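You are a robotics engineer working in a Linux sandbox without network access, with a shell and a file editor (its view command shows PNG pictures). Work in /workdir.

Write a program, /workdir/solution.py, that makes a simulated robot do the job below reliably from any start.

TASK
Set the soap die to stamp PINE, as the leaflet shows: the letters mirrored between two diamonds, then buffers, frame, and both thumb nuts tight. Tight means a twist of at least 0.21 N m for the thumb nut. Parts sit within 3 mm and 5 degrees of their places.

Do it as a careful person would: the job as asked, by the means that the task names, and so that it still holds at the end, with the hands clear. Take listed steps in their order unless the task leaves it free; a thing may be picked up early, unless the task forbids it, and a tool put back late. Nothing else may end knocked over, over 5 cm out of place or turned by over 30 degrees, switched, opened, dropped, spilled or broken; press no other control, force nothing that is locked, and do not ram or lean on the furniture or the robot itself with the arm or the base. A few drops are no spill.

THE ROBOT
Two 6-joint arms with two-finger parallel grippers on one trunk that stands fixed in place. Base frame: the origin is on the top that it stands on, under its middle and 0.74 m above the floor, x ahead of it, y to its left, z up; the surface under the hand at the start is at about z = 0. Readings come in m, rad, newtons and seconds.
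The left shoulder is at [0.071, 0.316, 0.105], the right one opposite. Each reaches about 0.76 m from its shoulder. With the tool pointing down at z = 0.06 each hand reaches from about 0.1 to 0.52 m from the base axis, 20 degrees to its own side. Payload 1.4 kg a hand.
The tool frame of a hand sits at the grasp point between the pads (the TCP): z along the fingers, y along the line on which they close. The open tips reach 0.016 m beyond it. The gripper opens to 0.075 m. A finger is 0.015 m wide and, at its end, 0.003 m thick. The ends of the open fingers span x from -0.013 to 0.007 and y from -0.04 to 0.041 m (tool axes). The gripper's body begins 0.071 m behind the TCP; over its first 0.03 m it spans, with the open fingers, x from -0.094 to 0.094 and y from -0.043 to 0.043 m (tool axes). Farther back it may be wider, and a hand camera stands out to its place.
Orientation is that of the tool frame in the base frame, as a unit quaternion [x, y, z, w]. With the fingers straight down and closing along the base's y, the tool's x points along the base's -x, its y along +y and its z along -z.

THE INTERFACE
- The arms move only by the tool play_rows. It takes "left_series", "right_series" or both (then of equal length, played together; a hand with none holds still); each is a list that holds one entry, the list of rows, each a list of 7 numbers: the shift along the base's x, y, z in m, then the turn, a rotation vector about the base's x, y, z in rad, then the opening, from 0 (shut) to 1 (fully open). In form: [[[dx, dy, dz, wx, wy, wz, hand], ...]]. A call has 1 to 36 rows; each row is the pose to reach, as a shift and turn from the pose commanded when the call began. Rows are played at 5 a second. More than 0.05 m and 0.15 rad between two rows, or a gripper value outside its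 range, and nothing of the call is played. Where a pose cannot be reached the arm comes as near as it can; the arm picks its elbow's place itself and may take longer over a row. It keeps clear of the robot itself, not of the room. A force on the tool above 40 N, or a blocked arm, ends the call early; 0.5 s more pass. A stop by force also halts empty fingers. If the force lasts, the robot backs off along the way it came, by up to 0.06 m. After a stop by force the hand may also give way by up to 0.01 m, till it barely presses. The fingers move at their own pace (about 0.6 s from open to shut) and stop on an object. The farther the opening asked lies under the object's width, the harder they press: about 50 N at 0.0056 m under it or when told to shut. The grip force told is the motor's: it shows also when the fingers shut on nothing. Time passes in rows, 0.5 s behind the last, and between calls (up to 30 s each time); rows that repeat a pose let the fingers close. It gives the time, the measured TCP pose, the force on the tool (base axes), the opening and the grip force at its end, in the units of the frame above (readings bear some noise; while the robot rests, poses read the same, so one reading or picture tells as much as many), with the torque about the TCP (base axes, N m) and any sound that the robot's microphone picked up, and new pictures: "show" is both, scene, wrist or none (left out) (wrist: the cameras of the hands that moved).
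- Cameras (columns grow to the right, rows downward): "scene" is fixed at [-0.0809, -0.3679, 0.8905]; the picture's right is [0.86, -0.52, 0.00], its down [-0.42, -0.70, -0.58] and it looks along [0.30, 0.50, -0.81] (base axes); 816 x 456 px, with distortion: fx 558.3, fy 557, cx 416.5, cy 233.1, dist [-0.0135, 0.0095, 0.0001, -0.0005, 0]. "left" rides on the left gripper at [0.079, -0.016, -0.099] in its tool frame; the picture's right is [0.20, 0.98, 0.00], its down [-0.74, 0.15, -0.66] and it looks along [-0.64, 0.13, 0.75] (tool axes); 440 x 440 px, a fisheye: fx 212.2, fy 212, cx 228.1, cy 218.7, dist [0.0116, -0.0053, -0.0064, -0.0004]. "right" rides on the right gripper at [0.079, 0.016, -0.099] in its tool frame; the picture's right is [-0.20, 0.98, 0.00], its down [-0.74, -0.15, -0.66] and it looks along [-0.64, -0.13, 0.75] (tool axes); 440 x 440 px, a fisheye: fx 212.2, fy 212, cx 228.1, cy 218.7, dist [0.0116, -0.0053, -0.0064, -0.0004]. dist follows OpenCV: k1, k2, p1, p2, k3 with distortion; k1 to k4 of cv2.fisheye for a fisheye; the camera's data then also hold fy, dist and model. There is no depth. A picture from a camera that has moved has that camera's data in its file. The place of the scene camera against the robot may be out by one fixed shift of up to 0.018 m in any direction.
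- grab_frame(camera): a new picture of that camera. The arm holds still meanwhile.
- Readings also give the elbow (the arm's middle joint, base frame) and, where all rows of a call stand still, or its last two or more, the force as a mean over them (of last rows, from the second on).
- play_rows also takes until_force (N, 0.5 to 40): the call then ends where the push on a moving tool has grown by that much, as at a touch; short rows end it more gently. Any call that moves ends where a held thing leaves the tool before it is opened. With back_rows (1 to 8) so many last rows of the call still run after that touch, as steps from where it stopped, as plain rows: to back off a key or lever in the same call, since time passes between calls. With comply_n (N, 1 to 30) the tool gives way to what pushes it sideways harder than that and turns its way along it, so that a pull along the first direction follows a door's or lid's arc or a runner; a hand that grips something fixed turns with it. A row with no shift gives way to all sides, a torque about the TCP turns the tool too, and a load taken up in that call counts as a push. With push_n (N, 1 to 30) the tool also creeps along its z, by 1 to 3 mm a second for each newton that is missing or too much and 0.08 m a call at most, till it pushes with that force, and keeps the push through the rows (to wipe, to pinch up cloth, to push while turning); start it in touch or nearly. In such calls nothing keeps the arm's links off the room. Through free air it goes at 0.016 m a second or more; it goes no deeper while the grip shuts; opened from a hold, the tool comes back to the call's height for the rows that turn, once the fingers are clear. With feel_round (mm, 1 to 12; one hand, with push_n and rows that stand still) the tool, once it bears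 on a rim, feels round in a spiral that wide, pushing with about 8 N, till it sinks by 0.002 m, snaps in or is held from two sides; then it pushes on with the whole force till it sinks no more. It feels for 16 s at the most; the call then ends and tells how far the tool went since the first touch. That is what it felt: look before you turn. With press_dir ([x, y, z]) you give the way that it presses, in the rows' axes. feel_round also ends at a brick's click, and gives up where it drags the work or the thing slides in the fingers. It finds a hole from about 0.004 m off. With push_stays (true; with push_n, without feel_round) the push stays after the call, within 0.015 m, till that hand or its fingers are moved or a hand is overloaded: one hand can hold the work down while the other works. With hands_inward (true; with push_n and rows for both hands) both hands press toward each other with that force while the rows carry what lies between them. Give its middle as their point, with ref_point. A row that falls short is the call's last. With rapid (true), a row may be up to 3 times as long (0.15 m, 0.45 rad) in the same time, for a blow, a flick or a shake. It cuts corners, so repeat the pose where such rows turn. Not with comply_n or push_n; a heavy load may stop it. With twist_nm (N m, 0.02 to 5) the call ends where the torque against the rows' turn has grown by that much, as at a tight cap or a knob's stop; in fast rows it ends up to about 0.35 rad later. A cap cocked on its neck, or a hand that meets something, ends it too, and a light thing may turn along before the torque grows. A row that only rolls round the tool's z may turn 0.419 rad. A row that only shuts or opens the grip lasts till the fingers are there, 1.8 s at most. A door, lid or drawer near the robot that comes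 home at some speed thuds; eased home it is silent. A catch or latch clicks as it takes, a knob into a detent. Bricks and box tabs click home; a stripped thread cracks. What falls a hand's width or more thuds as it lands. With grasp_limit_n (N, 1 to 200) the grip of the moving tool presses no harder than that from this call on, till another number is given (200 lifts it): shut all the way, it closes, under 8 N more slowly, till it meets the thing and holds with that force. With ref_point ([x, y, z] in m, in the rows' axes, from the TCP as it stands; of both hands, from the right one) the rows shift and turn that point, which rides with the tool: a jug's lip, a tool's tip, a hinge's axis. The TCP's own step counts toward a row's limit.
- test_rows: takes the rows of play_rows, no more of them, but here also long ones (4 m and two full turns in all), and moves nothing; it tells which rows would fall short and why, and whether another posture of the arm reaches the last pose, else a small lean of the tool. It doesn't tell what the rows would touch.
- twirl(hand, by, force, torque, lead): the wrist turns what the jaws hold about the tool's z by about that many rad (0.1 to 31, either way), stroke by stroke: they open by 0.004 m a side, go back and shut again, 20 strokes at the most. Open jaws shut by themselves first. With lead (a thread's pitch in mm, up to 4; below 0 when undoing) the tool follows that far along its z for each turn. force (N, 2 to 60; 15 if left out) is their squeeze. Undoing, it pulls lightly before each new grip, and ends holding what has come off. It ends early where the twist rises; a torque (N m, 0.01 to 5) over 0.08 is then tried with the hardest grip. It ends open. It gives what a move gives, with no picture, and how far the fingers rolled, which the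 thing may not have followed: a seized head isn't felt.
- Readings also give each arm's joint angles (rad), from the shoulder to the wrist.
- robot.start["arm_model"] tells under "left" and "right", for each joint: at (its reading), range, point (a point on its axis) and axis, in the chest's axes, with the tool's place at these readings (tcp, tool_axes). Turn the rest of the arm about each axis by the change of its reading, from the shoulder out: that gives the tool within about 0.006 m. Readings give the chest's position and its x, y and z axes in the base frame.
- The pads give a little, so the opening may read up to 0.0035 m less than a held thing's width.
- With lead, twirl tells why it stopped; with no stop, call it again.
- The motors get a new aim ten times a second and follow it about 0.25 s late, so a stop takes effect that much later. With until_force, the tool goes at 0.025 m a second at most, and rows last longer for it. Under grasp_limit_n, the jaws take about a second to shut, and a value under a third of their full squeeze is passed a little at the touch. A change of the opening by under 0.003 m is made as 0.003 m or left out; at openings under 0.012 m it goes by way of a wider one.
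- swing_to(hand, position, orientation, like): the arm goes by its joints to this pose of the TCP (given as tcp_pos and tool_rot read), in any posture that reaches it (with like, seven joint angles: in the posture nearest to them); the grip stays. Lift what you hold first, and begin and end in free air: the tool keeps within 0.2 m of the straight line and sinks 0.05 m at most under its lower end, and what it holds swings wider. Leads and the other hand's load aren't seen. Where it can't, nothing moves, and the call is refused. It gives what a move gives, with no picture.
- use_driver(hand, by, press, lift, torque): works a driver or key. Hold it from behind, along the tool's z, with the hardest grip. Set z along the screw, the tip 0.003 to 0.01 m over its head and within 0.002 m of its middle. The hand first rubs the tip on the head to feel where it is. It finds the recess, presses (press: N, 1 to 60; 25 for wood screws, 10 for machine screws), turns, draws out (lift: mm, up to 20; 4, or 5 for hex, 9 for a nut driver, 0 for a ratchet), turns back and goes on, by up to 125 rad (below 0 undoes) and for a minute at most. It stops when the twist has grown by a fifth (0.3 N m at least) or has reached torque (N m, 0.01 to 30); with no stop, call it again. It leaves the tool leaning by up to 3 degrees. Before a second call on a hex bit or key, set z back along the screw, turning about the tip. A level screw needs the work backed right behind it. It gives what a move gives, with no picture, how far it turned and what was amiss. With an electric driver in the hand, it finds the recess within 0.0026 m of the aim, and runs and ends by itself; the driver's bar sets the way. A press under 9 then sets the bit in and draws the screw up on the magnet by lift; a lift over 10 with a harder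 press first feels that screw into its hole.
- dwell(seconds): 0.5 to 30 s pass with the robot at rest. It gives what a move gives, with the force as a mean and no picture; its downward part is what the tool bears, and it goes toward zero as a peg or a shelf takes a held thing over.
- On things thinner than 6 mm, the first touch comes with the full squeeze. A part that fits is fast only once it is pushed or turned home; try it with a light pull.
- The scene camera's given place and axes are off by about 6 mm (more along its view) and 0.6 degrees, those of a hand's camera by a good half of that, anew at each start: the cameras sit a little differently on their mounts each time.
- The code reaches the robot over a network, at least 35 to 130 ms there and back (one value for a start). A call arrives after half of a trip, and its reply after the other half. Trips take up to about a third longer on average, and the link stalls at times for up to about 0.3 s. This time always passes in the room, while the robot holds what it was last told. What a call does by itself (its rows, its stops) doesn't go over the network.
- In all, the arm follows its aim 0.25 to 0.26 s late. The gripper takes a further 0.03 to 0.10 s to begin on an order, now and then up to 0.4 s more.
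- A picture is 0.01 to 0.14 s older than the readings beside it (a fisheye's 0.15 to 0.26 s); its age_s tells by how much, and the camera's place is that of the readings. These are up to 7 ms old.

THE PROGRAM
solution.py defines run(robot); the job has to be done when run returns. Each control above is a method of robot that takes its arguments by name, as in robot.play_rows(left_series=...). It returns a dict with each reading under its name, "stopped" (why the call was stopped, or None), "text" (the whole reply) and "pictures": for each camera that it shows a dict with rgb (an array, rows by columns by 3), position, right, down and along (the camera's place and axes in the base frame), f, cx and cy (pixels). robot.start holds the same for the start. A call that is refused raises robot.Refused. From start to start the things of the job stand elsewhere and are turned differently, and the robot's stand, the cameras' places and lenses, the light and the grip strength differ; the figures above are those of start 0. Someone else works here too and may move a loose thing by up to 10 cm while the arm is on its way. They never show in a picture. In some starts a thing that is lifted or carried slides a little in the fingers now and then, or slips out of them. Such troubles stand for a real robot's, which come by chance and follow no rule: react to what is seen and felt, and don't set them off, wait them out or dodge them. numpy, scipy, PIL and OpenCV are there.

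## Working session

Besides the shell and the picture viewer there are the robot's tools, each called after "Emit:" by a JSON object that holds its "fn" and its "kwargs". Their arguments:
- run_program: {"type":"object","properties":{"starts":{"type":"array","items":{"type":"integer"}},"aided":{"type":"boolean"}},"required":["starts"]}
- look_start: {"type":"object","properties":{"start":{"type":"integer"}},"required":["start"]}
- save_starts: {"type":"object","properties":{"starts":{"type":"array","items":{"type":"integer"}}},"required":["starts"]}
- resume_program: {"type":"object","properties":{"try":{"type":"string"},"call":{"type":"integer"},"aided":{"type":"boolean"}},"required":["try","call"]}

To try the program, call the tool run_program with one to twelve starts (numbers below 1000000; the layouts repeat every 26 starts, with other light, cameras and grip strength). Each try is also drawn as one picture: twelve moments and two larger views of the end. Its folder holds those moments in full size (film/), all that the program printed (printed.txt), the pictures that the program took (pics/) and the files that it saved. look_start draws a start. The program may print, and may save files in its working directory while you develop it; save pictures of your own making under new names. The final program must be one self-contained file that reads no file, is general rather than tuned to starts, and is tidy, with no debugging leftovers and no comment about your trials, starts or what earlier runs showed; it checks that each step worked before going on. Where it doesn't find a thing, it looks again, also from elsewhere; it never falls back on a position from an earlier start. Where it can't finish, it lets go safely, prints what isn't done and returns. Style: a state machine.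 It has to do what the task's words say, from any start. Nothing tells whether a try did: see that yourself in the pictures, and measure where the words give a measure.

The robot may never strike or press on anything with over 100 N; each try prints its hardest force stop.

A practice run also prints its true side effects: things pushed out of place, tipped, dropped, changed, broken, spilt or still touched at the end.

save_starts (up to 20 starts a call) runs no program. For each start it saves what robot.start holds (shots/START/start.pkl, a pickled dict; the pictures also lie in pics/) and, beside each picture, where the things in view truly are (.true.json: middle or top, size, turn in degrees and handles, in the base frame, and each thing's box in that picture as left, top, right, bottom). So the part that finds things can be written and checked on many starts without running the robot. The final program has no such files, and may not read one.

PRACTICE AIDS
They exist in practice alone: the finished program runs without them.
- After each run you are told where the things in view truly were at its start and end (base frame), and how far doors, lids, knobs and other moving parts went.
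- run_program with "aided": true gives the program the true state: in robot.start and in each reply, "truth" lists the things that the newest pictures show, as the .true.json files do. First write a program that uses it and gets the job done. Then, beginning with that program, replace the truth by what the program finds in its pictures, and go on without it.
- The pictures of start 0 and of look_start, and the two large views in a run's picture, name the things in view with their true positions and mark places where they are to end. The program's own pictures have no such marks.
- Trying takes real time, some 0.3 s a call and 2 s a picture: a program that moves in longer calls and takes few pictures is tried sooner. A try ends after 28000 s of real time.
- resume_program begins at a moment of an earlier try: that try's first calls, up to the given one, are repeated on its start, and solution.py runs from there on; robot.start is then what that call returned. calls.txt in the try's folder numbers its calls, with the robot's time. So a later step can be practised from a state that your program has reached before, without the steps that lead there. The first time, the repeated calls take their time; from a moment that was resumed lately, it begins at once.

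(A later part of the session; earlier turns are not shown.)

```bash
cd /workdir && sed -n 1,420p src/90_job.py
```

```text
# ---------------------------------------------------------------- the job

POCKET_PITCH, POCKET_DEPTH = 0.026, 0.008
FRAME_BED = DIE_HEIGHT + 2 * BUFFER.half[2]
NUT_BED = FRAME_BED + 2 * FRAME.half[2]
THREAD_LENGTH = 0.009
SEATING_TWIST, TIGHT_TWIST = 0.25, 0.33
DAB_DEPTH, TOUCH_GIVE = 0.0065, 0.0005
SIDEWAYS = np.array([1, 1, 0, 0, 0, 1])
MOST_TRIES, MOST_DABS, MOST_TURNS = 10, 12, 12
SURVEY_BEARINGS = ((20, -50), (-10, 0), (-50, 48))
SWEEP = ((0, 0, 0.14, 0, -85), (8, -0.03, 0.09, 0, -45), (-8, 0.04, 0.12, 12, 0), (0, 0, 0.09, 0, 50), (0, 0, 0.13, 0, 90))
BOTH_WAYS_UP = (BLOCKS['I'], BLOCKS['N'], BLOCKS['diamond'], FRAME)


@dataclass(eq=False)
class Step:
    """A part and its seat: x along the die, the heights of its foot there and where it first meets the die."""
    name: str
    shape: Shape
    x: float
    bed: float
    entry: float
    body: Body = None
    tight: bool = False
    tries: int = 0

    @property
    def rim(self):
        return self.entry - self.bed

    def seat(self, die):
        return die @ flat(self.x, 0, self.bed + self.shape.half[2] - DIE_TOP)

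    def takes(self, T, die):
        """Whether a part at this pose is on the seat; a loose nut may be anywhere on its thread."""
        off = step_to(self.seat(die), T)
        if self.shape.round:
            off[3:] = lean(T), 0, 0
        elif self.shape in BOTH_WAYS_UP:
            off[3:] = lean(T), 0, wrap(heading(T) - heading(die), np.pi)
        highest = 2.5 * MM + (THREAD_LENGTH if self.shape is NUT and not self.tight else 0)
        return np.linalg.norm(off[:2]) < 3 * MM and -3 * MM < off[2] < highest and np.linalg.norm(off[3:]) < 6 * DEG


def leaflet_steps(word='PINE'):
    def block(name, pocket):
        return Step(f'{name} in pocket {pocket + 1}', BLOCKS[name], (pocket - 2.5) * POCKET_PITCH,
                    DIE_HEIGHT - POCKET_DEPTH, DIE_HEIGHT)

    studs = (('left', -STUD_X), ('right', STUD_X))
    return ([block(letter, 4 - k) for k, letter in enumerate(word)] + [block('diamond', k) for k in (0, 5)]
            + [Step(f'{side} buffer', BUFFER, x, DIE_HEIGHT, STUD_TOP) for side, x in studs]
            + [Step('frame', FRAME, 0, FRAME_BED, STUD_TOP)]
            + [Step(f'{side} thumb nut', NUT, x, NUT_BED, STUD_TOP) for side, x in studs])


class Job:
    """A state machine: each state does one thing, checks it, and returns the next state."""

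    def __init__(self, robot):
        self.rig = Rig(robot)
        self.scene = Scene(self.rig)
        self.steps = leaflet_steps()
        # Tightening one nut eases the frame under the other, so the first is tried again.
        self.to_tighten = self.steps[-2:] + self.steps[-2:-1]
        self.step = self.steps[0]
        self.ready = self.examined = self.quitting = False
        self.part = self.move = self.carried = self.target = self.drift = self.turner = self.clue = None
        self.type_heading = self.turns = 0

    def run(self):
        state = self.survey
        while state:
            state = self.advance(state)

    def advance(self, state):
        try:
            return state()
        except (Setback, self.rig.robot.Refused) as trouble:
            print(f'{self.step.name}: {trouble}')
            self.step.tries += 1
            self.quitting |= self.step.tries >= MOST_TRIES
            return self.recover if self.step.tries < MOST_TRIES + 3 else self.report

    # ---- getting to know the table

    def survey(self):
        rig, scene = self.rig, self.scene
        roll, known = (0, 40, -40)[self.step.tries % 3] * DEG, len(scene.views) if self.step.tries else 0
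        for arm in rig.arms:
            arm.grip = FULL_OPENING
        for bearings in SURVEY_BEARINGS:
            rig.follow({arm: route(arm, posture(arm, polar_pose(arm, bearing * DEG, 0.22, 0.18, 10 * DEG, roll)))
                        for arm, bearing in zip(rig.arms, bearings)})
            for arm in rig.arms:
                scene.overview(arm)
        rig.park(rig.arms)
        scene.learn_cameras()
        scene.find_landmarks(scene.views[known:])
        if DIE not in scene.marks:
            raise Setback('the die is not to be seen')
        return self.learn_arms

    def learn_arms(self):
        """Each arm looks at a landmark from several postures, which shows how it is off its readings."""
        scene = self.scene
        for arm in self.rig.arms:
            marks = sorted(scene.marks.values(), key=lambda mark: arm.radius(mark.place))
            mark = scene.die if scene.nearest_arm(scene.die.place) is arm else marks[0]
            azimuth, radius = arm.azimuth(mark.place), np.clip(arm.radius(mark.place), 0.22, 0.33)
            seen = []
            for turn, out, height, tilt, roll in SWEEP:
                self.rig.go(arm, posture(arm, polar_pose(arm, azimuth + turn * DEG, radius + out, height,
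                                                         tilt * DEG, roll * DEG)))
                seen += scene.sight_landmarks(scene.overview(arm))
            if seen.count(mark) < 2 and arm.radius(mark.place) < 0.45:
                del scene.marks[mark.shape]
                raise Setback(f'the {mark.shape.name} is not where it was')
        return self.tie_arms

    def tie_arms(self):
        """Each arm looks from above at every landmark within its reach, so that both agree on places."""
        rig, scene = self.rig, self.scene
        for arm in rig.arms:
            rig.make_room(arm)
            for mark in sorted(scene.marks.values(), key=lambda mark: arm.azimuth(mark.place)):
                place = scene.before_leaflet(mark.place)
                for back, height, roll in ((0.06, 0.18, -35), (0, 0.12, 35)) * bool(arm.radius(place) < 0.64):
                    q = viewpoint(arm, place + back * unit(arm.foot - place), height, roll * DEG)
                    if rig.allows(arm, route(arm, q)):
                        rig.go(arm, q)
                        scene.find_landmarks([scene.overview(arm)])
        scene.calibrate()
        return self.take_stock

    def take_stock(self):
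        scene = self.scene
        if FRAME in scene.marks:
            scene.note(Body(FRAME, scene.marks[FRAME].T))
        scene.find_stands(scene.views)
        if TRAY in scene.marks:
            for roll in (-40, 40):
                scene.scan(self.look_at(scene.home(self.step.shape), 0.13, roll), BLOCKS.values())
        for view in scene.views:
            scene.scan(view, (BUFFER, NUT))
        self.type_heading = next((heading(body.T) for body in scene.loose if body.shape.name in 'EL'), 0)
        self.ready = True
        return self.choose

    def look_at(self, place, height, roll):
        arm = self.scene.nearest_arm(place)
        arm.grip = FULL_OPENING
        self.rig.go(arm, viewpoint(arm, place, height, roll * DEG))
        return self.rig.look(arm)

    # ---- finding the next part

    def choose(self):
        step = next((step for step in self.steps if not step.body), None)
        if step:
            self.step = step
            return self.locate
        if self.to_tighten:
            self.step = self.to_tighten[0]
            return self.reach_nut
        return self.finish

    def candidates(self):
        return [body for body in self.scene.loose if body.shape is self.step.shape]

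    def locate(self):
        if not self.candidates():
            return self.search
        near = (self.step.seat(self.scene.die.T) if self.clue is None else self.clue)[:3, 3]
        self.part = min(self.candidates(), key=lambda body: np.linalg.norm(body.place - near))
        if not self.part.sure:
            return self.examine
        return self.accept if self.step.takes(self.part.T, self.scene.die.T) else self.plan

    def lookouts(self):
        """Places to look at, each with a height and a roll: where the part last was, where it is kept,
        round both, and then all over the table."""
        spots = [None if self.clue is None else self.clue[:3, 3], self.scene.home(self.step.shape)]
        spots = [spot for spot in spots if spot is not None]
        yield from ((spot, height, roll) for spot in spots for height, roll in ((0.17, 0), (0.13, -60), (0.13, 60)))
        yield from ((spot + np.r_[offset, 0], 0.15, 0) for spot in spots for offset in circle(0.09, corners=4))
        for arm in self.rig.arms:
            for radius, bearings in ((0.2, (30, -15, -60)), (0.36, (-45, -10, 25))):
                for bearing in np.sign(arm.foot[1]) * np.array(bearings) * DEG:
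                    yield polar_pose(arm, bearing, radius, 0)[:3, 3], 0.16, (-40, 40)[self.step.tries % 2]

    def search(self):
        scene = self.scene
        for place, height, roll in self.lookouts():
            view = self.look_at(scene.before_leaflet(place), height, roll)
            scene.weed(view)
            scene.find_stands([view])
            scene.scan(view, [self.step.shape])
            if self.candidates():
                self.examined = True
                return self.locate
        scene.phantoms.clear()
        self.step.tries += 2
        raise Setback('the part is not to be seen')

    def examine(self):
        """Looks closely at a part from two sides, to see how it lies."""
        scene, part = self.scene, self.part
        scene.forget(part)
        views = [self.look_at(scene.before_leaflet(part.place), 0.088, roll) for roll in (-45, 45)]
        blockers = [body for body in scene.obstacles() if body.sure]
        if part.shape.round:
            places = [place for view in views for place in round_places(view, part.shape)]
            place = min(places, key=lambda place: np.linalg.norm(place - part.place), default=part.place)
            found = fit_round(part.shape, place, views, blockers)
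        else:
            found = fit_leaning(part.shape, part.T, views, blockers)
        self.last = found
        if found.good(0.5, 60) and (not part.shape.round or any(has_colour(view, part.shape, found.T) for view in views)):
            scene.note(Body(part.shape, found.T))
        if not any(np.linalg.norm(body.place - part.place) < 0.012 for body in self.candidates()):
            scene.phantoms.append(part)
        self.examined = True
        return self.locate

    # ---- picking it up

    def plan(self):
        scene, part = self.scene, self.part
        if part.shape in BOTH_WAYS_UP:
            way = heading(scene.die.T) if part.shape is FRAME else self.type_heading
            if np.cos(heading(part.T) - (way if self.clue is None else heading(self.clue))) < 0:
                part.T = part.T @ flat(yaw=np.pi)
        self.move = self.allowed_move(lambda: Planner(scene, part, self.step.seat(scene.die.T)).move())
        if not self.move:
            self.lose_part()
            raise Setback('there is no way to take the part')
        part.T = self.move.start
        return self.reach

    def allowed_move(self, planner):
        """The first of a planner's moves at whose ends the arm keeps clear of the robot itself."""
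        for move in itertools.islice(iter(planner, None), 20):
            self.rig.make_room(move.arm)
            ends = [move.goal] if self.carried else [move.start, move.goal]
            refused = [end @ move.hold for end in ends
                       if not self.rig.allows(move.arm, route(move.arm, posture(move.arm, end @ move.hold)))]
            if not refused:
                return move
            move.arm.barred += refused
        for arm in self.rig.arms:
            arm.barred.clear()

    def lose_part(self):
        self.scene.forget(self.part)
        self.clue = self.part.T

    def sight_part(self, shift_mm, reaches):
        """Sharpens the pose of the part that is to be taken with a new picture."""
        part, view = self.part, self.rig.look(self.move.arm)
        level = lean(part.T) < 3 * DEG
        prior = spread((shift_mm, shift_mm, 0.5), (0.5, 0.5, 4)) if level else spread((shift_mm, shift_mm, 1.5), 3)
        found = self.last = fit(part.shape, part.T, [view], prior, self.scene.obstacles(without=part), reaches)
        self.off = step_to(part.T, found.T)
        astray = np.linalg.norm(found.T[:3, 3] - part.place) > (0.015 if self.examined else 0.006)
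        if astray or not found.good(0.45, 20):
            self.lose_part()
            self.scene.weed(view)
            self.scene.find_stands([view])
            self.scene.scan(view, [part.shape])
            self.examined = True
            self.move.arm.mishaps += 1
            raise Setback('the part is not where it was')
        part.T = found.T
        return view

    def reach(self):
        rig, arm, hold = self.rig, self.move.arm, self.move.hold
        arm.grip = min(self.move.width + PICK_SPARE, FULL_OPENING)
        rig.go(arm, climb(arm, posture(arm, self.part.T @ hold), HAND_HULL)[-1])
        self.sight_part(6, (12, 8, 4, 2, 2))
        rig.straight(arm, shifted(self.part.T @ hold, 0.02 * Z), 0.012)
        self.sight_part(2.5, (6, 3, 2))
        rig.straight(arm, self.part.T @ hold)
        rig.settle(arm, self.part.T @ hold, 1.2 * MM, 2)
        if np.linalg.norm(step_to(arm.tool, self.part.T @ hold)[:3]) > 3.5 * MM:
            arm.barred.append(self.part.T @ hold)
            self.lose_part()
            raise Setback('the fingers do not get round the part')
        return self.grasp

    def grasp(self):
        move, shape = self.move, self.part.shape
        view = self.sight_part(1.5, (4, 2, 2))
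        self.lose_part()
        self.rig.set_grip(move.arm, 0, grasp_limit_n=GRIP_FORCE.get(shape, HARDEST_GRIP))
        # The fingers centre the part and square it to their faces; along them it stays as it was seen.
        slack = step_to(inv(move.hold), inv(view.tool) @ self.part.T) * [1, 0, 1, 0, 1, 0]
        carried = Carried(move.arm, shape, move.width, moved(inv(move.hold), slack))
        if not carried.present:
            move.arm.barred.append(view.tool)
            raise Setback('the fingers have missed the part')
        self.carried = carried
        self.rig.lift(move.arm, carried.hull)
        return self.carry

    # ---- bringing it to its place

    def sight_carried(self):
        view = self.rig.look(self.carried.arm)
        self.carried.sight(view, self.scene.obstacles())
        return view

    def carry(self):
        move, carried = self.move, self.carried
        self.sight_carried()
        above = shifted(move.goal, (self.step.rim if move.final else 0) * Z) @ inv(carried.T)
        self.rig.go(move.arm, climb(move.arm, posture(move.arm, above), carried.hull)[-1], carried.hull)
        return self.aim if move.final else self.lay_down

    def lay_down(self):
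        """Sets the part on the table, to take it up again in a better way."""
        move, carried, view = self.move, self.carried, self.sight_carried()
        reach = carried.shape.half[:2] + 0.02
        around = apply(upright(move.goal, 0), np.c_[reach * np.mgrid[-1:1:15j, -1:1:15j].reshape(2, -1).T, np.zeros(225)])
        self.taken = np.mean(view.sees(around, [carried.body]) & ~shows_table(view, around))
        if self.taken < 0.25:
            self.rig.follow({move.arm: climb(move.arm, posture(move.arm, shifted(move.goal, 0.008 * Z) @ inv(carried.T)),
                                             carried.hull)[::-1]}, 0.012)
            self.rig.straight(move.arm, shifted(move.goal, -2 * MM * Z) @ inv(carried.T), 0.004)
        if carried.body.place[2] > move.goal[2, 3] + 5 * MM:
            self.scene.clutter.append(Body(carried.shape, move.goal))
            raise Setback('the spot on the table is not free')
        laid = self.release()
        self.clue, self.examined = shifted(move.rest, (laid.place - move.goal[:3, 3]) * [1, 1, 0]), True
        self.scene.note(Body(laid.shape, self.clue, sure=lean(laid.T) < 5 * DEG))
        return self.recover if self.quitting else self.locate

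    def release(self):
        carried, body = self.carried, self.carried.body
        self.carried, self.clue = None, body.T
        self.rig.set_grip(carried.arm, carried.width + RELEASE_SPARE)
        self.rig.lift(carried.arm)
        return body

    def sight_seat(self):
        """Finds the tool's pose that puts the held part on its seat, from a view that has both."""
        die = self.scene.die_in(self.sight_carried(), [self.carried.body])
        self.target = die @ inv(self.scene.die.T) @ self.move.goal @ inv(self.carried.T)
        posture(self.move.arm, self.target)

    def aim(self):
        arm = self.move.arm
        self.sight_seat()
        for _ in range(3):
            self.rig.straight(arm, shifted(self.target, (self.step.rim + 0.006) * Z), 0.012)
            self.sight_seat()
            miss = step_to(arm.tool, self.target)
            if np.linalg.norm(miss[:2]) < 2.5 * MM and np.linalg.norm(miss[3:]) < 2 * DEG:
                break
        return self.feel_height

    def dab(self, aim, above):
        """Lowers the part from a height till it bears on something. Returns how far it is off the aim."""
        rig, arm, rim = self.rig, self.move.arm, self.step.rim
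        rig.settle(arm, shifted(aim, (rim + above) * Z))
        rig.straight(arm, shifted(aim, (rim - DAB_DEPTH) * Z), 0.003)
        self.note_dab(step_to(self.target, arm.tool))
        return step_to(aim, arm.tool)

    def feel_height(self):
        """Touches the part down beside its seat, which tells its height better than a picture does, and
        how the tool drifts on its way down."""
        arm = self.move.arm
        off = self.dab(shifted(self.target, 0.006 * self.target[:3, 1]), 0.006)
        self.drift = 0.7 * off * SIDEWAYS
        self.felt = off[2] - self.step.rim + TOUCH_GIVE
        self.carried.hangs_lower(self.felt)
        self.rig.straight(arm, shifted(arm.tool, 0.005 * Z))
        self.sight_seat()
        return self.insert

    def insert(self):
        """Dabs the part at its seat, a little elsewhere after each miss, till it sinks in."""
        arm = self.move.arm
        search = Search(self.step.shape, self.move.goal[:3, :3])
        for dab in range(MOST_DABS):
            off = self.dab(moved(self.target, search.best() - self.drift), 2.5 * MM)
            if off[2] < self.step.rim - 3.7 * MM:
                return self.start_thread if self.step.shape is NUT else self.press_home
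            self.drift = (self.drift + off * SIDEWAYS) / 2
            search.missed(step_to(self.target, arm.tool))
            self.rig.straight(arm, shifted(arm.tool, 3.5 * MM * Z))
            if dab % 2 == 1:
                self.sight_seat()
        raise Setback('the part does not go in')

    def press_home(self):
        """Presses the part down to its seat, jiggling it where it catches on the way."""
        arm = self.move.arm
        home = shifted(self.target, step_to(self.target, arm.tool)[:3] * [0.7, 0.7, 0] - 4 * MM * Z)
        for jiggle in (1.5 * MM, 2.5 * MM, 3.5 * MM, 0):
            self.rig.straight(arm, home, 0.005)
            height = step_to(self.target, arm.tool)[2]
            self.note_dab(step_to(self.target, arm.tool))
            if height < 3.5 * MM:
                self.release()
                return self.check
            ring = np.c_[circle(jiggle, corners=8), np.full(8, height)]
            self.rig.follow({arm: arm.solve(np.array([shifted(home, offset) for offset in ring]))[0]}, 0.002)
        raise Setback('the part does not go home')

    def start_thread(self):
        """Turns the nut back on its stud as far as the arm goes, and then forward under a light push."""
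        arm, stud = self.move.arm, (self.target @ self.carried.T)[:3, 3]
        self.carried, self.clue = None, self.carried.body.T
        turner = Turner(self.rig, arm, stud, shifted(self.target, THREAD_LENGTH * Z))
```

```bash
cd /workdir && sed -n 420,560p src/90_job.py; cat src/85_hands.py
```

```text
        turner = Turner(self.rig, arm, stud, shifted(self.target, THREAD_LENGTH * Z))
        if turner.first - 15 * DEG < turner.roll < turner.last + 15 * DEG:
            with contextlib.suppress(Stopped):
                turner.roll_to(turner.first, 0.003)
                turner.roll_to(turner.last, 0.006, twist_nm=0.4)
        turner.open()
        self.rig.lift(arm)
        return self.check

    # ---- checking

    def is_seated(self, step, view):
        """Whether a view shows a step's part on its seat."""
        scene = self.scene
        others = [scene.die] + scene.studs + [body for body in scene.seated if body is not step.body]
        die = scene.die_in(view, [Body(step.shape, step.seat(scene.die.T))])
        guess = shifted(step.seat(die), (THREAD_LENGTH / 2 if step.shape is NUT and not step.tight else 0) * Z)
        prior = spread((1, 1, 4), 2) if step.shape is NUT else spread((2, 2, 1), (1.5, 1.5, 3))
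        found = self.last = fit(step.shape, guess, [view], prior, others, (6, 4, 2, 2))
        self.off = step_to(step.seat(die), found.T)
        return found.good(0.45, 14) and step.takes(found.T, die)

    def confirm(self, step, arm):
        """Looks at a step's seat from where the arm is, and if that is not enough from two more sides."""
        place = step.seat(self.scene.die.T)[:3, 3]
        return (self.is_seated(step, self.rig.look(arm))
                or any(self.is_seated(step, self.look_at(place, 0.11, roll)) for roll in (-50, 50)))

    def check(self):
        if not self.confirm(self.step, self.move.arm):
            raise Setback('the part is not on its seat')
        return self.accept

    def accept(self):
        self.scene.forget(self.part)
        self.step.body = Body(self.step.shape, self.step.seat(self.scene.die.T))
        self.scene.seated.append(self.step.body)
        self.clue, self.examined = None, False
        for arm in self.rig.arms:
            arm.barred, arm.mishaps = [], 0
        return self.choose

    # ---- tightening

    def reach_nut(self):
        rig, stud = self.rig, self.step.body.place
        arm = min(rig.arms, key=lambda arm: abs(arm.radius(stud) - 0.26))
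        arm.grip = TURNING_OPENING
        rig.go(arm, viewpoint(arm, stud, 0.09))
        stud = self.step.seat(self.scene.die_in(rig.look(arm)))[:3, 3]
        turner = self.turner = Turner(rig, arm, stud, hand_down((*stud[:2], TURNING_HEIGHT), arm.azimuth(stud)))
        if turner.last - turner.first < 40 * DEG:
            raise Setback('there is no room to turn the nut')
        turner.roll, self.turns = turner.first, 0
        rig.go(arm, posture(arm, turner.tools(turner.roll)))
        return self.tighten if self.step.tight else self.run_down

    def run_down(self):
        """One stroke: the fingers take the nut, turn it as far as the arm goes, let go and turn back."""
        turner = self.turner
        self.turns += (turner.last - turner.first) / (2 * np.pi)
        if self.turns > MOST_TURNS:
            self.step.tries += 3
            raise Setback('the nut does not get tight')
        turner.open()
        turner.roll_to(turner.first)
        turner.shut()
        try:
            turner.roll_to(turner.last, 2 * MM, twist_nm=SEATING_TWIST)
        except Stopped:
            return self.tighten
        return self.run_down

    def tighten(self):
        """Turns the nut on in small steps till the twist, beyond that of the idle wrist, is enough."""
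        turner = self.turner
        turner.open()
        turner.roll_to(max(turner.first, turner.roll - 75 * DEG))
        idle = self.idle = np.mean([turner.nudge(2 * DEG) for _ in range(5)][1:])
        turner.shut()
        self.twists = []
        while turner.roll < turner.last and len(self.twists) < 20:
            self.twists.append(turner.nudge(2 * DEG if not self.twists or self.twists[-1] < TIGHT_TWIST else 0.5 * DEG) - idle)
            if len(self.twists) > 1 and min(self.twists[-2:]) > TIGHT_TWIST:
                turner.open()
                self.rig.lift(turner.arm)
                self.step.tight = True
                return self.check_nut
        return self.run_down

    def check_nut(self):
        if not self.confirm(self.step, self.turner.arm):
            self.step.tight = False
            self.step.tries += 3
            raise Setback('the nut is not down on the frame')
        self.to_tighten.pop(0)
        return self.choose

    # ---- after a setback, and at the end

    def recover(self):
        """Gets the hands up, puts down what they hold, and goes on from there."""
        rig, carried = self.rig, self.carried
        if carried and carried.present:
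            rig.lift(carried.arm, carried.hull)
            self.move = self.allowed_move(lambda: plan_put_down(self.scene, carried))
            if not self.move:
                raise Setback('there is no place to put the part down')
            return self.carry
        if carried:
            self.carried, self.clue = None, carried.body.T
        for arm in rig.arms:
            if arm.grip == 0:
                rig.set_grip(arm, arm.opening + 0.012)
            if lowest(arm, arm.q, HAND_HULL) < TRAVEL_HEIGHT - 0.005:
                rig.lift(arm)
        return self.finish if self.quitting else self.choose if self.ready else self.survey

    def finish(self):
        self.rig.park(self.rig.arms)
        return self.report

    def report(self):
        left = [step.name for step in self.steps if not step.body]
        left += [f'tightening the {step.name}' for step in self.steps[-2:] if not step.tight]
        print('Not done: ' + ', '.join(left) + '.' if left else 'The die is set, and both thumb nuts are tight.')


def run(robot):
    Job(robot).run()


# ---------------------------------------------------------------- a part in the hand, and a hand on a nut

GRIP_FORCE = {BUFFER: 15}
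HARDEST_GRIP = 200
SLIDES = ((0, 0, 0), (0, 4, 0), (4, 0, 0), (-4, 0, 0), (0, 2, 10), (0, 2, -10))
ROLLS = np.arange(-105, 106, 15) * DEG
TURNING_HEIGHT, TURNING_OPENING = 0.0615, 0.046


class Carried:
    """A part between the fingers of an arm; T is its pose in the tool's axes."""

    def __init__(self, arm, shape, width, T):
        self.arm, self.shape, self.width = arm, shape, width
        self.gripped = self.T = T

    @property
    def present(self):
        return abs(self.arm.opening - self.width) < 0.005

    @property
    def body(self):
        return Body(self.shape, self.arm.tool @ self.T)

    @property
    def hull(self):
        corners = np.array(list(itertools.product((-1, 1), repeat=3))) * self.shape.half
        return np.vstack([HAND_HULL, apply(self.T, corners)])

    def sight(self, view, blockers):
        """Finds in a view how the part sits in the hand, also where it has slid between the fingers."""
        if not self.present:
            raise Setback('the part has slipped out')
        axes, guess = view.tool[:3, :3], view.tool @ self.gripped
        found = fit(self.shape, guess, [view], spread((0.8, 0.4, 0.5), (0.6, 1.2, 0.6), axes), blockers, (4, 2, 2))
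        slid = max((fit(self.shape, guess, [view], spread((5, 0.4, 5), (0.6, 10, 0.6), axes), blockers, (7, 4, 2, 2),
                        moved(guess, np.r_[axes @ (x * MM, 0, z * MM), axes[:, 1] * turn * DEG]))
                    for x, z, turn in SLIDES), key=lambda other: other.support)
        self.fits = found, slid
        best = slid if slid.support > found.support + 0.08 and slid.count > 0.6 * found.count else found
        before, after = (view.project(apply(T, self.shape.edges[:, :3])) for T in (guess, best.T))
        self.shift = np.linalg.norm(after - before, axis=1).mean()
        if self.shift > 2:
            found, self.gripped = best, inv(view.tool) @ best.T
        self.T = inv(view.tool) @ found.T

    def hangs_lower(self, depth):
        """Takes in a felt height: the part lies that much lower, on the line along which the camera sees it."""
        ray = self.T[:3, 3] - self.arm.mount()[:3, 3]
        self.gripped = self.T = shifted(self.T, ray * depth / -(self.arm.tool[2, :3] @ ray))


class Turner:
    """A hand over a stud that rolls about it, as far as the arm lets it; a greater roll tightens the nut."""

    def __init__(self, rig, arm, stud, tool):
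        self.rig, self.arm = rig, arm
        self.stud = flat(*stud[:2])
        self.roll = wrap(arm.azimuth(stud) - heading(tool) - np.pi)
        self.base = flat(yaw=self.roll) @ inv(self.stud) @ tool
        path, reached = arm.solve(self.tools(ROLLS))
        free = [ok and rig.allows(arm, route(arm, q)) for q, ok in zip(path, reached)]
        runs = [list(run) for ok, run in itertools.groupby(range(len(ROLLS)), free.__getitem__) if ok]
        self.first, self.last = ROLLS[max(runs, key=len, default=[0])][[0, -1]]

    def tools(self, rolls, press=0.0):
        return shifted(self.stud @ pose(rot(-np.multiply.outer(rolls, Z))) @ self.base, -press * Z)

    def roll_to(self, roll, press=0.0, **options):
        path, _ = self.arm.solve(self.tools(np.linspace(self.roll, roll, 21)[1:], press))
        try:
            self.rig.follow({self.arm: path}, **options)
        finally:
            self.roll = wrap(self.arm.azimuth(self.stud[:3, 3]) - heading(self.arm.tool) - np.pi)

    def nudge(self, angle):
        """Rolls on a little, and tells the twist that the wrist then reads."""
        self.roll += angle
        self.rig.play({self.arm: [self.arm.solve(self.tools(self.roll))[0]] * 2})
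        return self.rig.reply[f'{self.arm.side}_wrist_torque'][2]

    def open(self):
        self.rig.set_grip(self.arm, TURNING_OPENING)

    def shut(self):
        self.rig.set_grip(self.arm, 0, grasp_limit_n=HARDEST_GRIP)
        if abs(self.arm.opening - 2 * NUT.half[0]) > 0.004:
            raise Setback('the nut is not between the fingers')
```

```bash
cd /workdir && cat src/70_motion.py src/20_arm.py
```

```text
# ---------------------------------------------------------------- moving

MOST_ROWS = 36
ROW_SHIFT, ROW_TURN = 0.035, 0.115
TRAVEL_HEIGHT = 0.068
HAND_HULL = np.array([(0, 0.04, 0.016), (0, -0.04, 0.016), (0.11, 0, -0.1)]
                     + [(x, y, -0.071) for x in (-0.094, 0.094) for y in (-0.043, 0.043)])


class Setback(Exception):
    """A step did not work out, and has to be taken up again."""


class Stopped(Setback):
    """A move was ended by the robot before its last row."""


def short_rows(arm, rows):
    """The rows, with more put in between where a step is longer than the robot takes."""
    rows = np.vstack([arm.command, rows])
    tools = arm.chain(rows)[0]
    steps = step_to(tools[:-1], tools[1:])
    parts = np.maximum(np.linalg.norm(steps[:, :3], axis=1) / 0.047, np.linalg.norm(steps[:, 3:], axis=1) / 0.144)
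    return np.vstack([np.linspace(a, b, int(n) + 2)[1:] for a, b, n in zip(rows, rows[1:], parts)])


def as_series(arm, rows):
    """Rows of joint commands as the robot takes them: shifts, turns that run on past half a turn, and the grip."""
    steps = step_to(arm.chain(arm.command)[0], arm.chain(rows)[0])
    for before, turn in zip(steps[:, 3:], steps[1:, 3:]):
        if np.linalg.norm(turn - before) > np.pi:
            turn -= 2 * np.pi * unit(turn)
    return [np.c_[steps, np.full(len(rows), arm.grip / FULL_OPENING)].tolist()]


class Rig:
    """Moves the arms along paths of joint angles, making up for their friction, and takes pictures."""

    def __init__(self, robot):
        self.robot, self.reply = robot, robot.start
        self.arms = [Arm(robot.start, side) for side in SIDES]
        self.take(robot.start)

    def take(self, reply):
        self.reply = reply
        for arm in self.arms:
            arm.read(reply)
        return reply

    def play(self, tracks, **options):
        """Plays rows of joint commands, {arm: rows}."""
        tracks = {arm: short_rows(arm, rows) for arm, rows in tracks.items()}
        length = max(len(rows) for rows in tracks.values())
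        for first in range(0, length, MOST_ROWS):
            numbers = np.arange(first, min(first + MOST_ROWS, length))
            batch = {arm: rows[np.minimum(numbers, len(rows) - 1)] for arm, rows in tracks.items()}
            series = {f'{arm.side}_series': as_series(arm, rows) for arm, rows in batch.items()}
            self.take(self.robot.play_rows(show='none', **series, **options))
            for arm, rows in batch.items():
                arm.command = rows[-1]
            trouble = self.reply['stopped'] or next((key for key in self.reply if 'out of reach' in key), None)
            if trouble:
                for arm in tracks:
                    self.anchor(arm)
                raise Stopped(trouble)

    def anchor(self, arm):
        """Commands the pose at which the arm stands, so that the command is known again."""
        arm.command = np.clip(arm.q, arm.limits[0] + 0.3 * DEG, arm.limits[1] - 0.3 * DEG)
        T = arm.chain(arm.command)[0]
        self.take(self.robot.swing_to(hand=arm.side, position=T[:3, 3].tolist(), like=np.insert(arm.q, 2, 0).tolist(),
                                      orientation=Rotation.from_matrix(T[:3, :3]).as_quat().tolist()))

    def allows(self, arm, path):
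        """Whether the robot finds that a path keeps clear of itself."""
        rows = path[np.unique(np.linspace(0, len(path) - 1, MOST_ROWS).round().astype(int))]
        reply = self.robot.test_rows(**{f'{arm.side}_series': as_series(arm, rows)})
        return not any('fall short' in key for key in reply)

    def rows(self, arm, path, row_shift):
        """Commands that draw the arm along the path: each joint is led by its friction's lag."""
        path = np.vstack([arm.q, path])
        fine = np.vstack([np.linspace(a, b, 9)[:-1] for a, b in zip(path, path[1:])] + [path[-1]])
        tools = arm.chain(fine)[0]
        steps = step_to(tools[:-1], tools[1:])
        effort = np.r_[0, np.cumsum(np.maximum(np.linalg.norm(steps[:, :3], axis=1) / row_shift,
                                               np.linalg.norm(steps[:, 3:], axis=1) / ROW_TURN) + 1e-9)]
        marks = np.linspace(0, effort[-1], int(effort[-1]) + 2)[1:]
        anchor, way, rows = arm.q, np.zeros(6), []
        for q in np.stack([np.interp(marks, effort, joint) for joint in fine.T], 1):
            moving = np.abs(q - anchor) > 0.12 * DEG
            way, anchor = np.where(moving, np.sign(q - anchor), way), np.where(moving, q, anchor)
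            rows.append(q + way * FRICTION_LAG)
        return [(arm.command + arm.q) / 2] + rows + 2 * rows[-1:] + [path[-1]]

    def follow(self, paths, row_shift=ROW_SHIFT, **options):
        """Moves each arm in {arm: path} along its path of joint angles."""
        self.play({arm: self.rows(arm, path, row_shift) for arm, path in paths.items()}, **options)

    def straight(self, arm, goal, speed=0.008, **options):
        """Moves the tool in a straight line to a nearby pose, by speed metres a row."""
        start = arm.tool
        step = step_to(start, goal)
        count = int(max(np.linalg.norm(step[:3]) / 0.01, np.linalg.norm(step[3:]) / 0.1)) + 1
        path, _ = arm.solve(moved(start, np.linspace(0, 1, count + 1)[1:, None] * step))
        self.follow({arm: path}, speed, **options)

    def settle(self, arm, goal, tolerance=0.7 * MM, tries=3):
        """Nudges the tool till it stands at the goal."""
        for _ in range(tries):
            miss = step_to(arm.tool, goal)
            if np.linalg.norm(miss * [1, 1, 0.5, 0.02, 0.02, 0.03]) < tolerance:
                break
            self.straight(arm, goal)

    def set_grip(self, arm, width, **options):
        arm.grip = float(np.clip(width, 0, FULL_OPENING))
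        self.play({arm: [arm.command] * 4}, **options)

    def lift(self, arm, hull=HAND_HULL):
        self.follow({arm: climb(arm, arm.q, hull)}, 0.012)

    def park(self, arms):
        paths = {arm: route(arm, park_posture(arm)) for arm in arms if np.abs(arm.q - park_posture(arm)).max() > 8 * DEG}
        if paths:
            self.follow(paths)

    def make_room(self, arm):
        self.park([other for other in self.arms if other is not arm])

    def go(self, arm, q, hull=HAND_HULL):
        """Takes an arm to a posture, once the other one is out of the way."""
        self.make_room(arm)
        self.follow({arm: route(arm, q, hull)})

    def look(self, arm):
        return View(arm, self.robot.grab_frame(camera=arm.side)['pictures'][arm.side])


def lowest(arm, q, hull):
    return apply(arm.tool_at(q), hull)[:, 2].min()


def raised(arm, q, hull, height):
    """The posture q with the shoulder tipped back till the hull's lowest point is at the height."""
    q = q.copy()
    for _ in range(60):
        if lowest(arm, q, hull) >= height:
            break
        q[1] -= 0.6 * DEG
    return q


def climb(arm, q, hull, height=TRAVEL_HEIGHT):
    """A path from q up to the travel height: straight up as far as the arm can go, then tipping back."""
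    rise = height - lowest(arm, q, hull)
    if rise <= 0:
        return [q]
    lifts = np.linspace(0, rise, int(rise / 0.008) + 2)[1:]
    path, reached = arm.solve(np.array([shifted(arm.tool_at(q), lift * Z) for lift in lifts]))
    path = [q] + list(path[:np.argmin(np.r_[reached, False])])
    return path + [raised(arm, path[-1], hull, height - 0.5 * MM)]


def route(arm, q, hull=HAND_HULL, start=None, swing_radius=0.22):
    """A path of joint angles that goes up, across and down to the posture q. For a wide swing the hand is
    first drawn in to the swing radius, which keeps it clear of tall things farther out."""
    up, down = climb(arm, arm.q if start is None else start, hull), climb(arm, q, hull)
    corners = [up[-1], down[-1]]
    radii = [arm.radius(arm.tool_at(corner)[:3, 3]) for corner in corners]
    if abs(corners[0][0] - corners[1][0]) > 20 * DEG and max(radii) > swing_radius + 0.03:
        inner = arm.solve(polar_pose(arm, 0, swing_radius, 0.1))[0]
        corners[1:1] = [np.r_[corner[0], inner[1:5], corner[5]] for corner, radius in zip(corners, radii)
                        if radius > swing_radius + 0.03]
    across = [raised(arm, between, hull, TRAVEL_HEIGHT - 2 * MM) for a, b in zip(corners, corners[1:])
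              for between in np.linspace(a, b, int(np.abs(b - a).max() / 0.15) + 2)]
    return np.array(up + across + down[::-1])


def polar_pose(arm, azimuth, radius, height, tilt=0.0, roll=0.0):
    """The tool at a bearing and distance from the arm's foot, leaning outward by tilt."""
    turn = flat(*arm.foot[:2], 0, azimuth)
    return turn @ moved(hand_down((radius, 0, height), roll), (0, 0, 0, 0, -tilt, 0))


def park_posture(arm):
    return arm.solve(polar_pose(arm, np.sign(arm.foot[1]) * 30 * DEG, 0.21, 0.12))[0]


def posture(arm, tool):
    q, reached = arm.solve(tool)
    if not reached:
        raise Setback('the pose is out of reach')
    return q


def viewpoint(arm, place, height, roll=0.0):
    """The posture, with the tool as upright as it can be, from which the hand's camera looks at a place."""
    azimuth, radius = arm.azimuth(place), max(arm.radius(place), 0.17)
    for tilt in np.arange(0, 44, 4) * DEG:
        back = (height - 0.02) * np.tan(tilt)
        q, reached = arm.solve(polar_pose(arm, azimuth, radius - back, height, tilt, roll))
        if reached:
            return q
    return viewpoint(arm, place - 0.04 * unit((place - arm.foot) * [1, 1, 0]), height, roll)


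# ---------------------------------------------------------------- the arms

SIDES = ('left', 'right')
JOINTS = [0, 1, 3, 4, 5, 6]
FULL_OPENING = 0.075
FRICTION_LAG = np.array([0.25, 0.7, 0.6, 0.45, 0.35, 0.3]) * DEG
JOINT_MARGIN = np.array([5, 5, 3, 2, 5, 3]) * DEG

# How an arm truly stands against its readings: the usual size and the spread of each error.
OFFSET, SAG, PLAY, STAND, MOUNT = (slice(first, first + 6) for first in range(0, 30, 6))
ERROR_UNITS = np.r_[[DEG] * 18, ([MM] * 3 + [DEG] * 3) * 2]
ERROR_MEAN = ERROR_UNITS * np.ravel([(0, 0.4, 0.8, 0.5, 0, 0),
                                     (0, 0.06, -0.13, 0.76, 0.85, 0),
                                     (0.06, 0.01, 0, 0.01, 0.04, 0.03),
                                     (0, 0, 0, -0.05, -1.3, 0),
                                     (0, 0, 0, 0, 0, 0)])
ERROR_SPREAD = ERROR_UNITS * np.ravel([(0.6, 0.8, 0.6, 2.7, 2, 3.5),
                                       (0.01, 0.035, 0.08, 0.22, 0.6, 0.01),
                                       (0.05, 0.02, 0.02, 0.02, 0.04, 0.04),
                                       (0.6, 0.6, 0.6, 0.2, 0.35, 0.01),
                                       (3, 3, 6, 0.4, 0.4, 0.4)])
HOME = np.array([0, 25, 75, 81, 90, 0]) * DEG


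def camera_pose(picture):
    axes = np.array([picture['right'], picture['down'], picture['along']]).T
    return pose(Rotation.from_matrix(axes).as_matrix(), picture['position'])


class Arm:
    """The kinematics of one arm, its learnt errors, and what it was last told and read."""

    def __init__(self, start, side):
        model, chest = start['arm_model'][side], np.array(start['chest position'])
        self.side = side
        self.zero = np.array(model['at'])[JOINTS]
        self.limits = np.array(model['range'])[JOINTS].T
        self.points = np.array(model['point'])[JOINTS] + chest
        self.axes = unit(np.array(model['axis'])[JOINTS])
        self.skews = np.array([np.cross(np.eye(3), axis) for axis in self.axes])
        self.tool0 = pose(Rotation.from_matrix(np.array(model['tool_axes']).T).as_matrix(), model['tcp'] + chest)
        self.foot = self.points[0]
        self.home, self.home_load = self.chain(HOME)[0][:3, 3], self.load(HOME)
        self.errors = ERROR_MEAN.copy()
        self.read(start)
        self.command, self.grip = self.q.copy(), FULL_OPENING
        self.given_mount = inv(self.chain(self.q)[0]) @ camera_pose(start['pictures'][side])
        self.white, self.barred, self.mishaps = None, [], 0

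    def chain(self, q):
        """The tool's pose as read, and each joint's axis and point, for one or many postures."""
        turn = (q - self.zero)[..., None, None]
        R = np.eye(3) + np.sin(turn) * self.skews + (1 - np.cos(turn)) * (self.skews @ self.skews)
        links = pose(R, self.points - (R @ self.points[..., None])[..., 0])
        for i in range(1, 6):
            links[..., i, :, :] = links[..., i - 1, :, :] @ links[..., i, :, :]
        axes = (links[..., :3, :3] @ self.axes[..., None])[..., 0]
        points = (links[..., :3, :3] @ self.points[..., None])[..., 0] + links[..., :3, 3]
        return links[..., 5, :, :] @ self.tool0, axes, points

    def jacobian(self, q):
        T, axes, points = self.chain(q)
        return T, np.swapaxes(np.concatenate([np.cross(axes, T[..., None, :3, 3] - points), axes], -1), -1, -2)

    def load(self, q):
        """The torque that the arm's own weight puts on each joint."""
        T, axes, p = self.chain(q)
        p = np.moveaxis(p, -2, 0)
        masses = ((1.4, (p[1] + p[2]) / 2, 1), (1.0, (p[2] + p[3]) / 2, 2), (0.45, p[4], 3),
                  (0.75, 0.6 * p[5] + 0.4 * T[..., :3, 3], 5))
        moments = sum(np.cross(centre - p, -9.81 * mass * Z).T * (np.arange(6) <= last)
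                      for mass, centre, last in masses)
        return (np.moveaxis(moments.T, 0, -2) * axes).sum(-1)

    def stand(self, errors):
        """How the whole arm is displaced: such that the TCP of its home posture is nearly where it reads."""
        R, bent = rot(errors[STAND][3:]), self.chain(HOME + errors[OFFSET] + errors[SAG] * self.home_load)[0]
        return pose(R, self.home + errors[STAND][:3] - R @ bent[:3, 3])

    def tool_at(self, q, play=0.0, errors=None, load=None):
        """Where the tool truly is when the joints read q."""
        e = self.errors if errors is None else errors
        load = self.load(q) if load is None else load
        return self.stand(e) @ self.chain(q + e[OFFSET] + e[SAG] * load + e[PLAY] * play)[0]

    def mount(self, errors=None):
        return self.given_mount @ moved(np.eye(4), (self.errors if errors is None else errors)[MOUNT])

    @property
    def play(self):
        return np.tanh((self.q - self.command) / 0.004)

    @property
    def tool(self):
        return self.tool_at(self.q, self.play)

    def solve(self, T):
        """The joint readings that put the tool at T (one pose or many), and whether it is in reach."""
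        goal = inv(self.stand(self.errors)) @ T
        q = np.zeros(T.shape[:-2] + (6,)) + [0, 0.3, 1.5, 1.2, np.pi / 2, 0]
        azimuth = self.azimuth(goal[..., :3, 3])
        q[..., 0] = azimuth * self.axes[0, 2]
        q[..., 5] = wrap(np.arctan2(-goal[..., 0, 1], goal[..., 1, 1]) - azimuth)
        for _ in range(25):
            now, J = self.jacobian(q)
            miss = step_to(now, goal)
            Jt = np.swapaxes(J, -1, -2)
            change = np.linalg.solve(Jt @ J + 2e-5 * np.eye(6), Jt @ miss[..., None])[..., 0]
            q = q + change / np.maximum(1, np.abs(change).max(-1, keepdims=True) / 0.4)
            if np.abs(miss).max() < 1e-5:
                break
        q[..., 5] = wrap(q[..., 5])
        true = q
        for _ in range(3):
            q = true - self.errors[OFFSET] - self.errors[SAG] * self.load(q)
        inside = (q > self.limits[0] + JOINT_MARGIN) & (q < self.limits[1] - JOINT_MARGIN)
        return q, inside.all(-1) & (np.abs(miss).max(-1) < 3e-4)

    def azimuth(self, place):
        return np.arctan2(place[..., 1] - self.foot[1], place[..., 0] - self.foot[0])

    def radius(self, place):
        return np.hypot(place[..., 1] - self.foot[1], place[..., 0] - self.foot[0])

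    def read(self, reply):
        """Takes the joint angles from a reply and sharpens them with the finer reading of the TCP."""
        q = np.array(reply[f'{self.side}_joint angles'])[JOINTS]
        T, J = self.jacobian(q)
        told = pose(Rotation.from_quat(reply[f'{self.side}_tool_rot']).as_matrix(), reply[f'{self.side}_tcp_pos'])
        self.q = q + J.T @ np.linalg.solve(J @ J.T + np.diag([0.002] * 3 + [0.5] * 3), step_to(T, told))
        self.opening = reply[f'{self.side}_opening']

    def read_picture(self, picture):
        """Takes the joint angles from the camera's place that comes with a picture."""
        for _ in range(3):
            T, J = self.jacobian(self.q)
            self.q = self.q + np.linalg.solve(J, step_to(T, camera_pose(picture) @ inv(self.given_mount)))


def hand_down(place, yaw):
    """The tool pointing down at a place, closing across the direction yaw."""
    return pose(rot(Z * yaw) @ np.diag([-1.0, 1, -1]), place)
```

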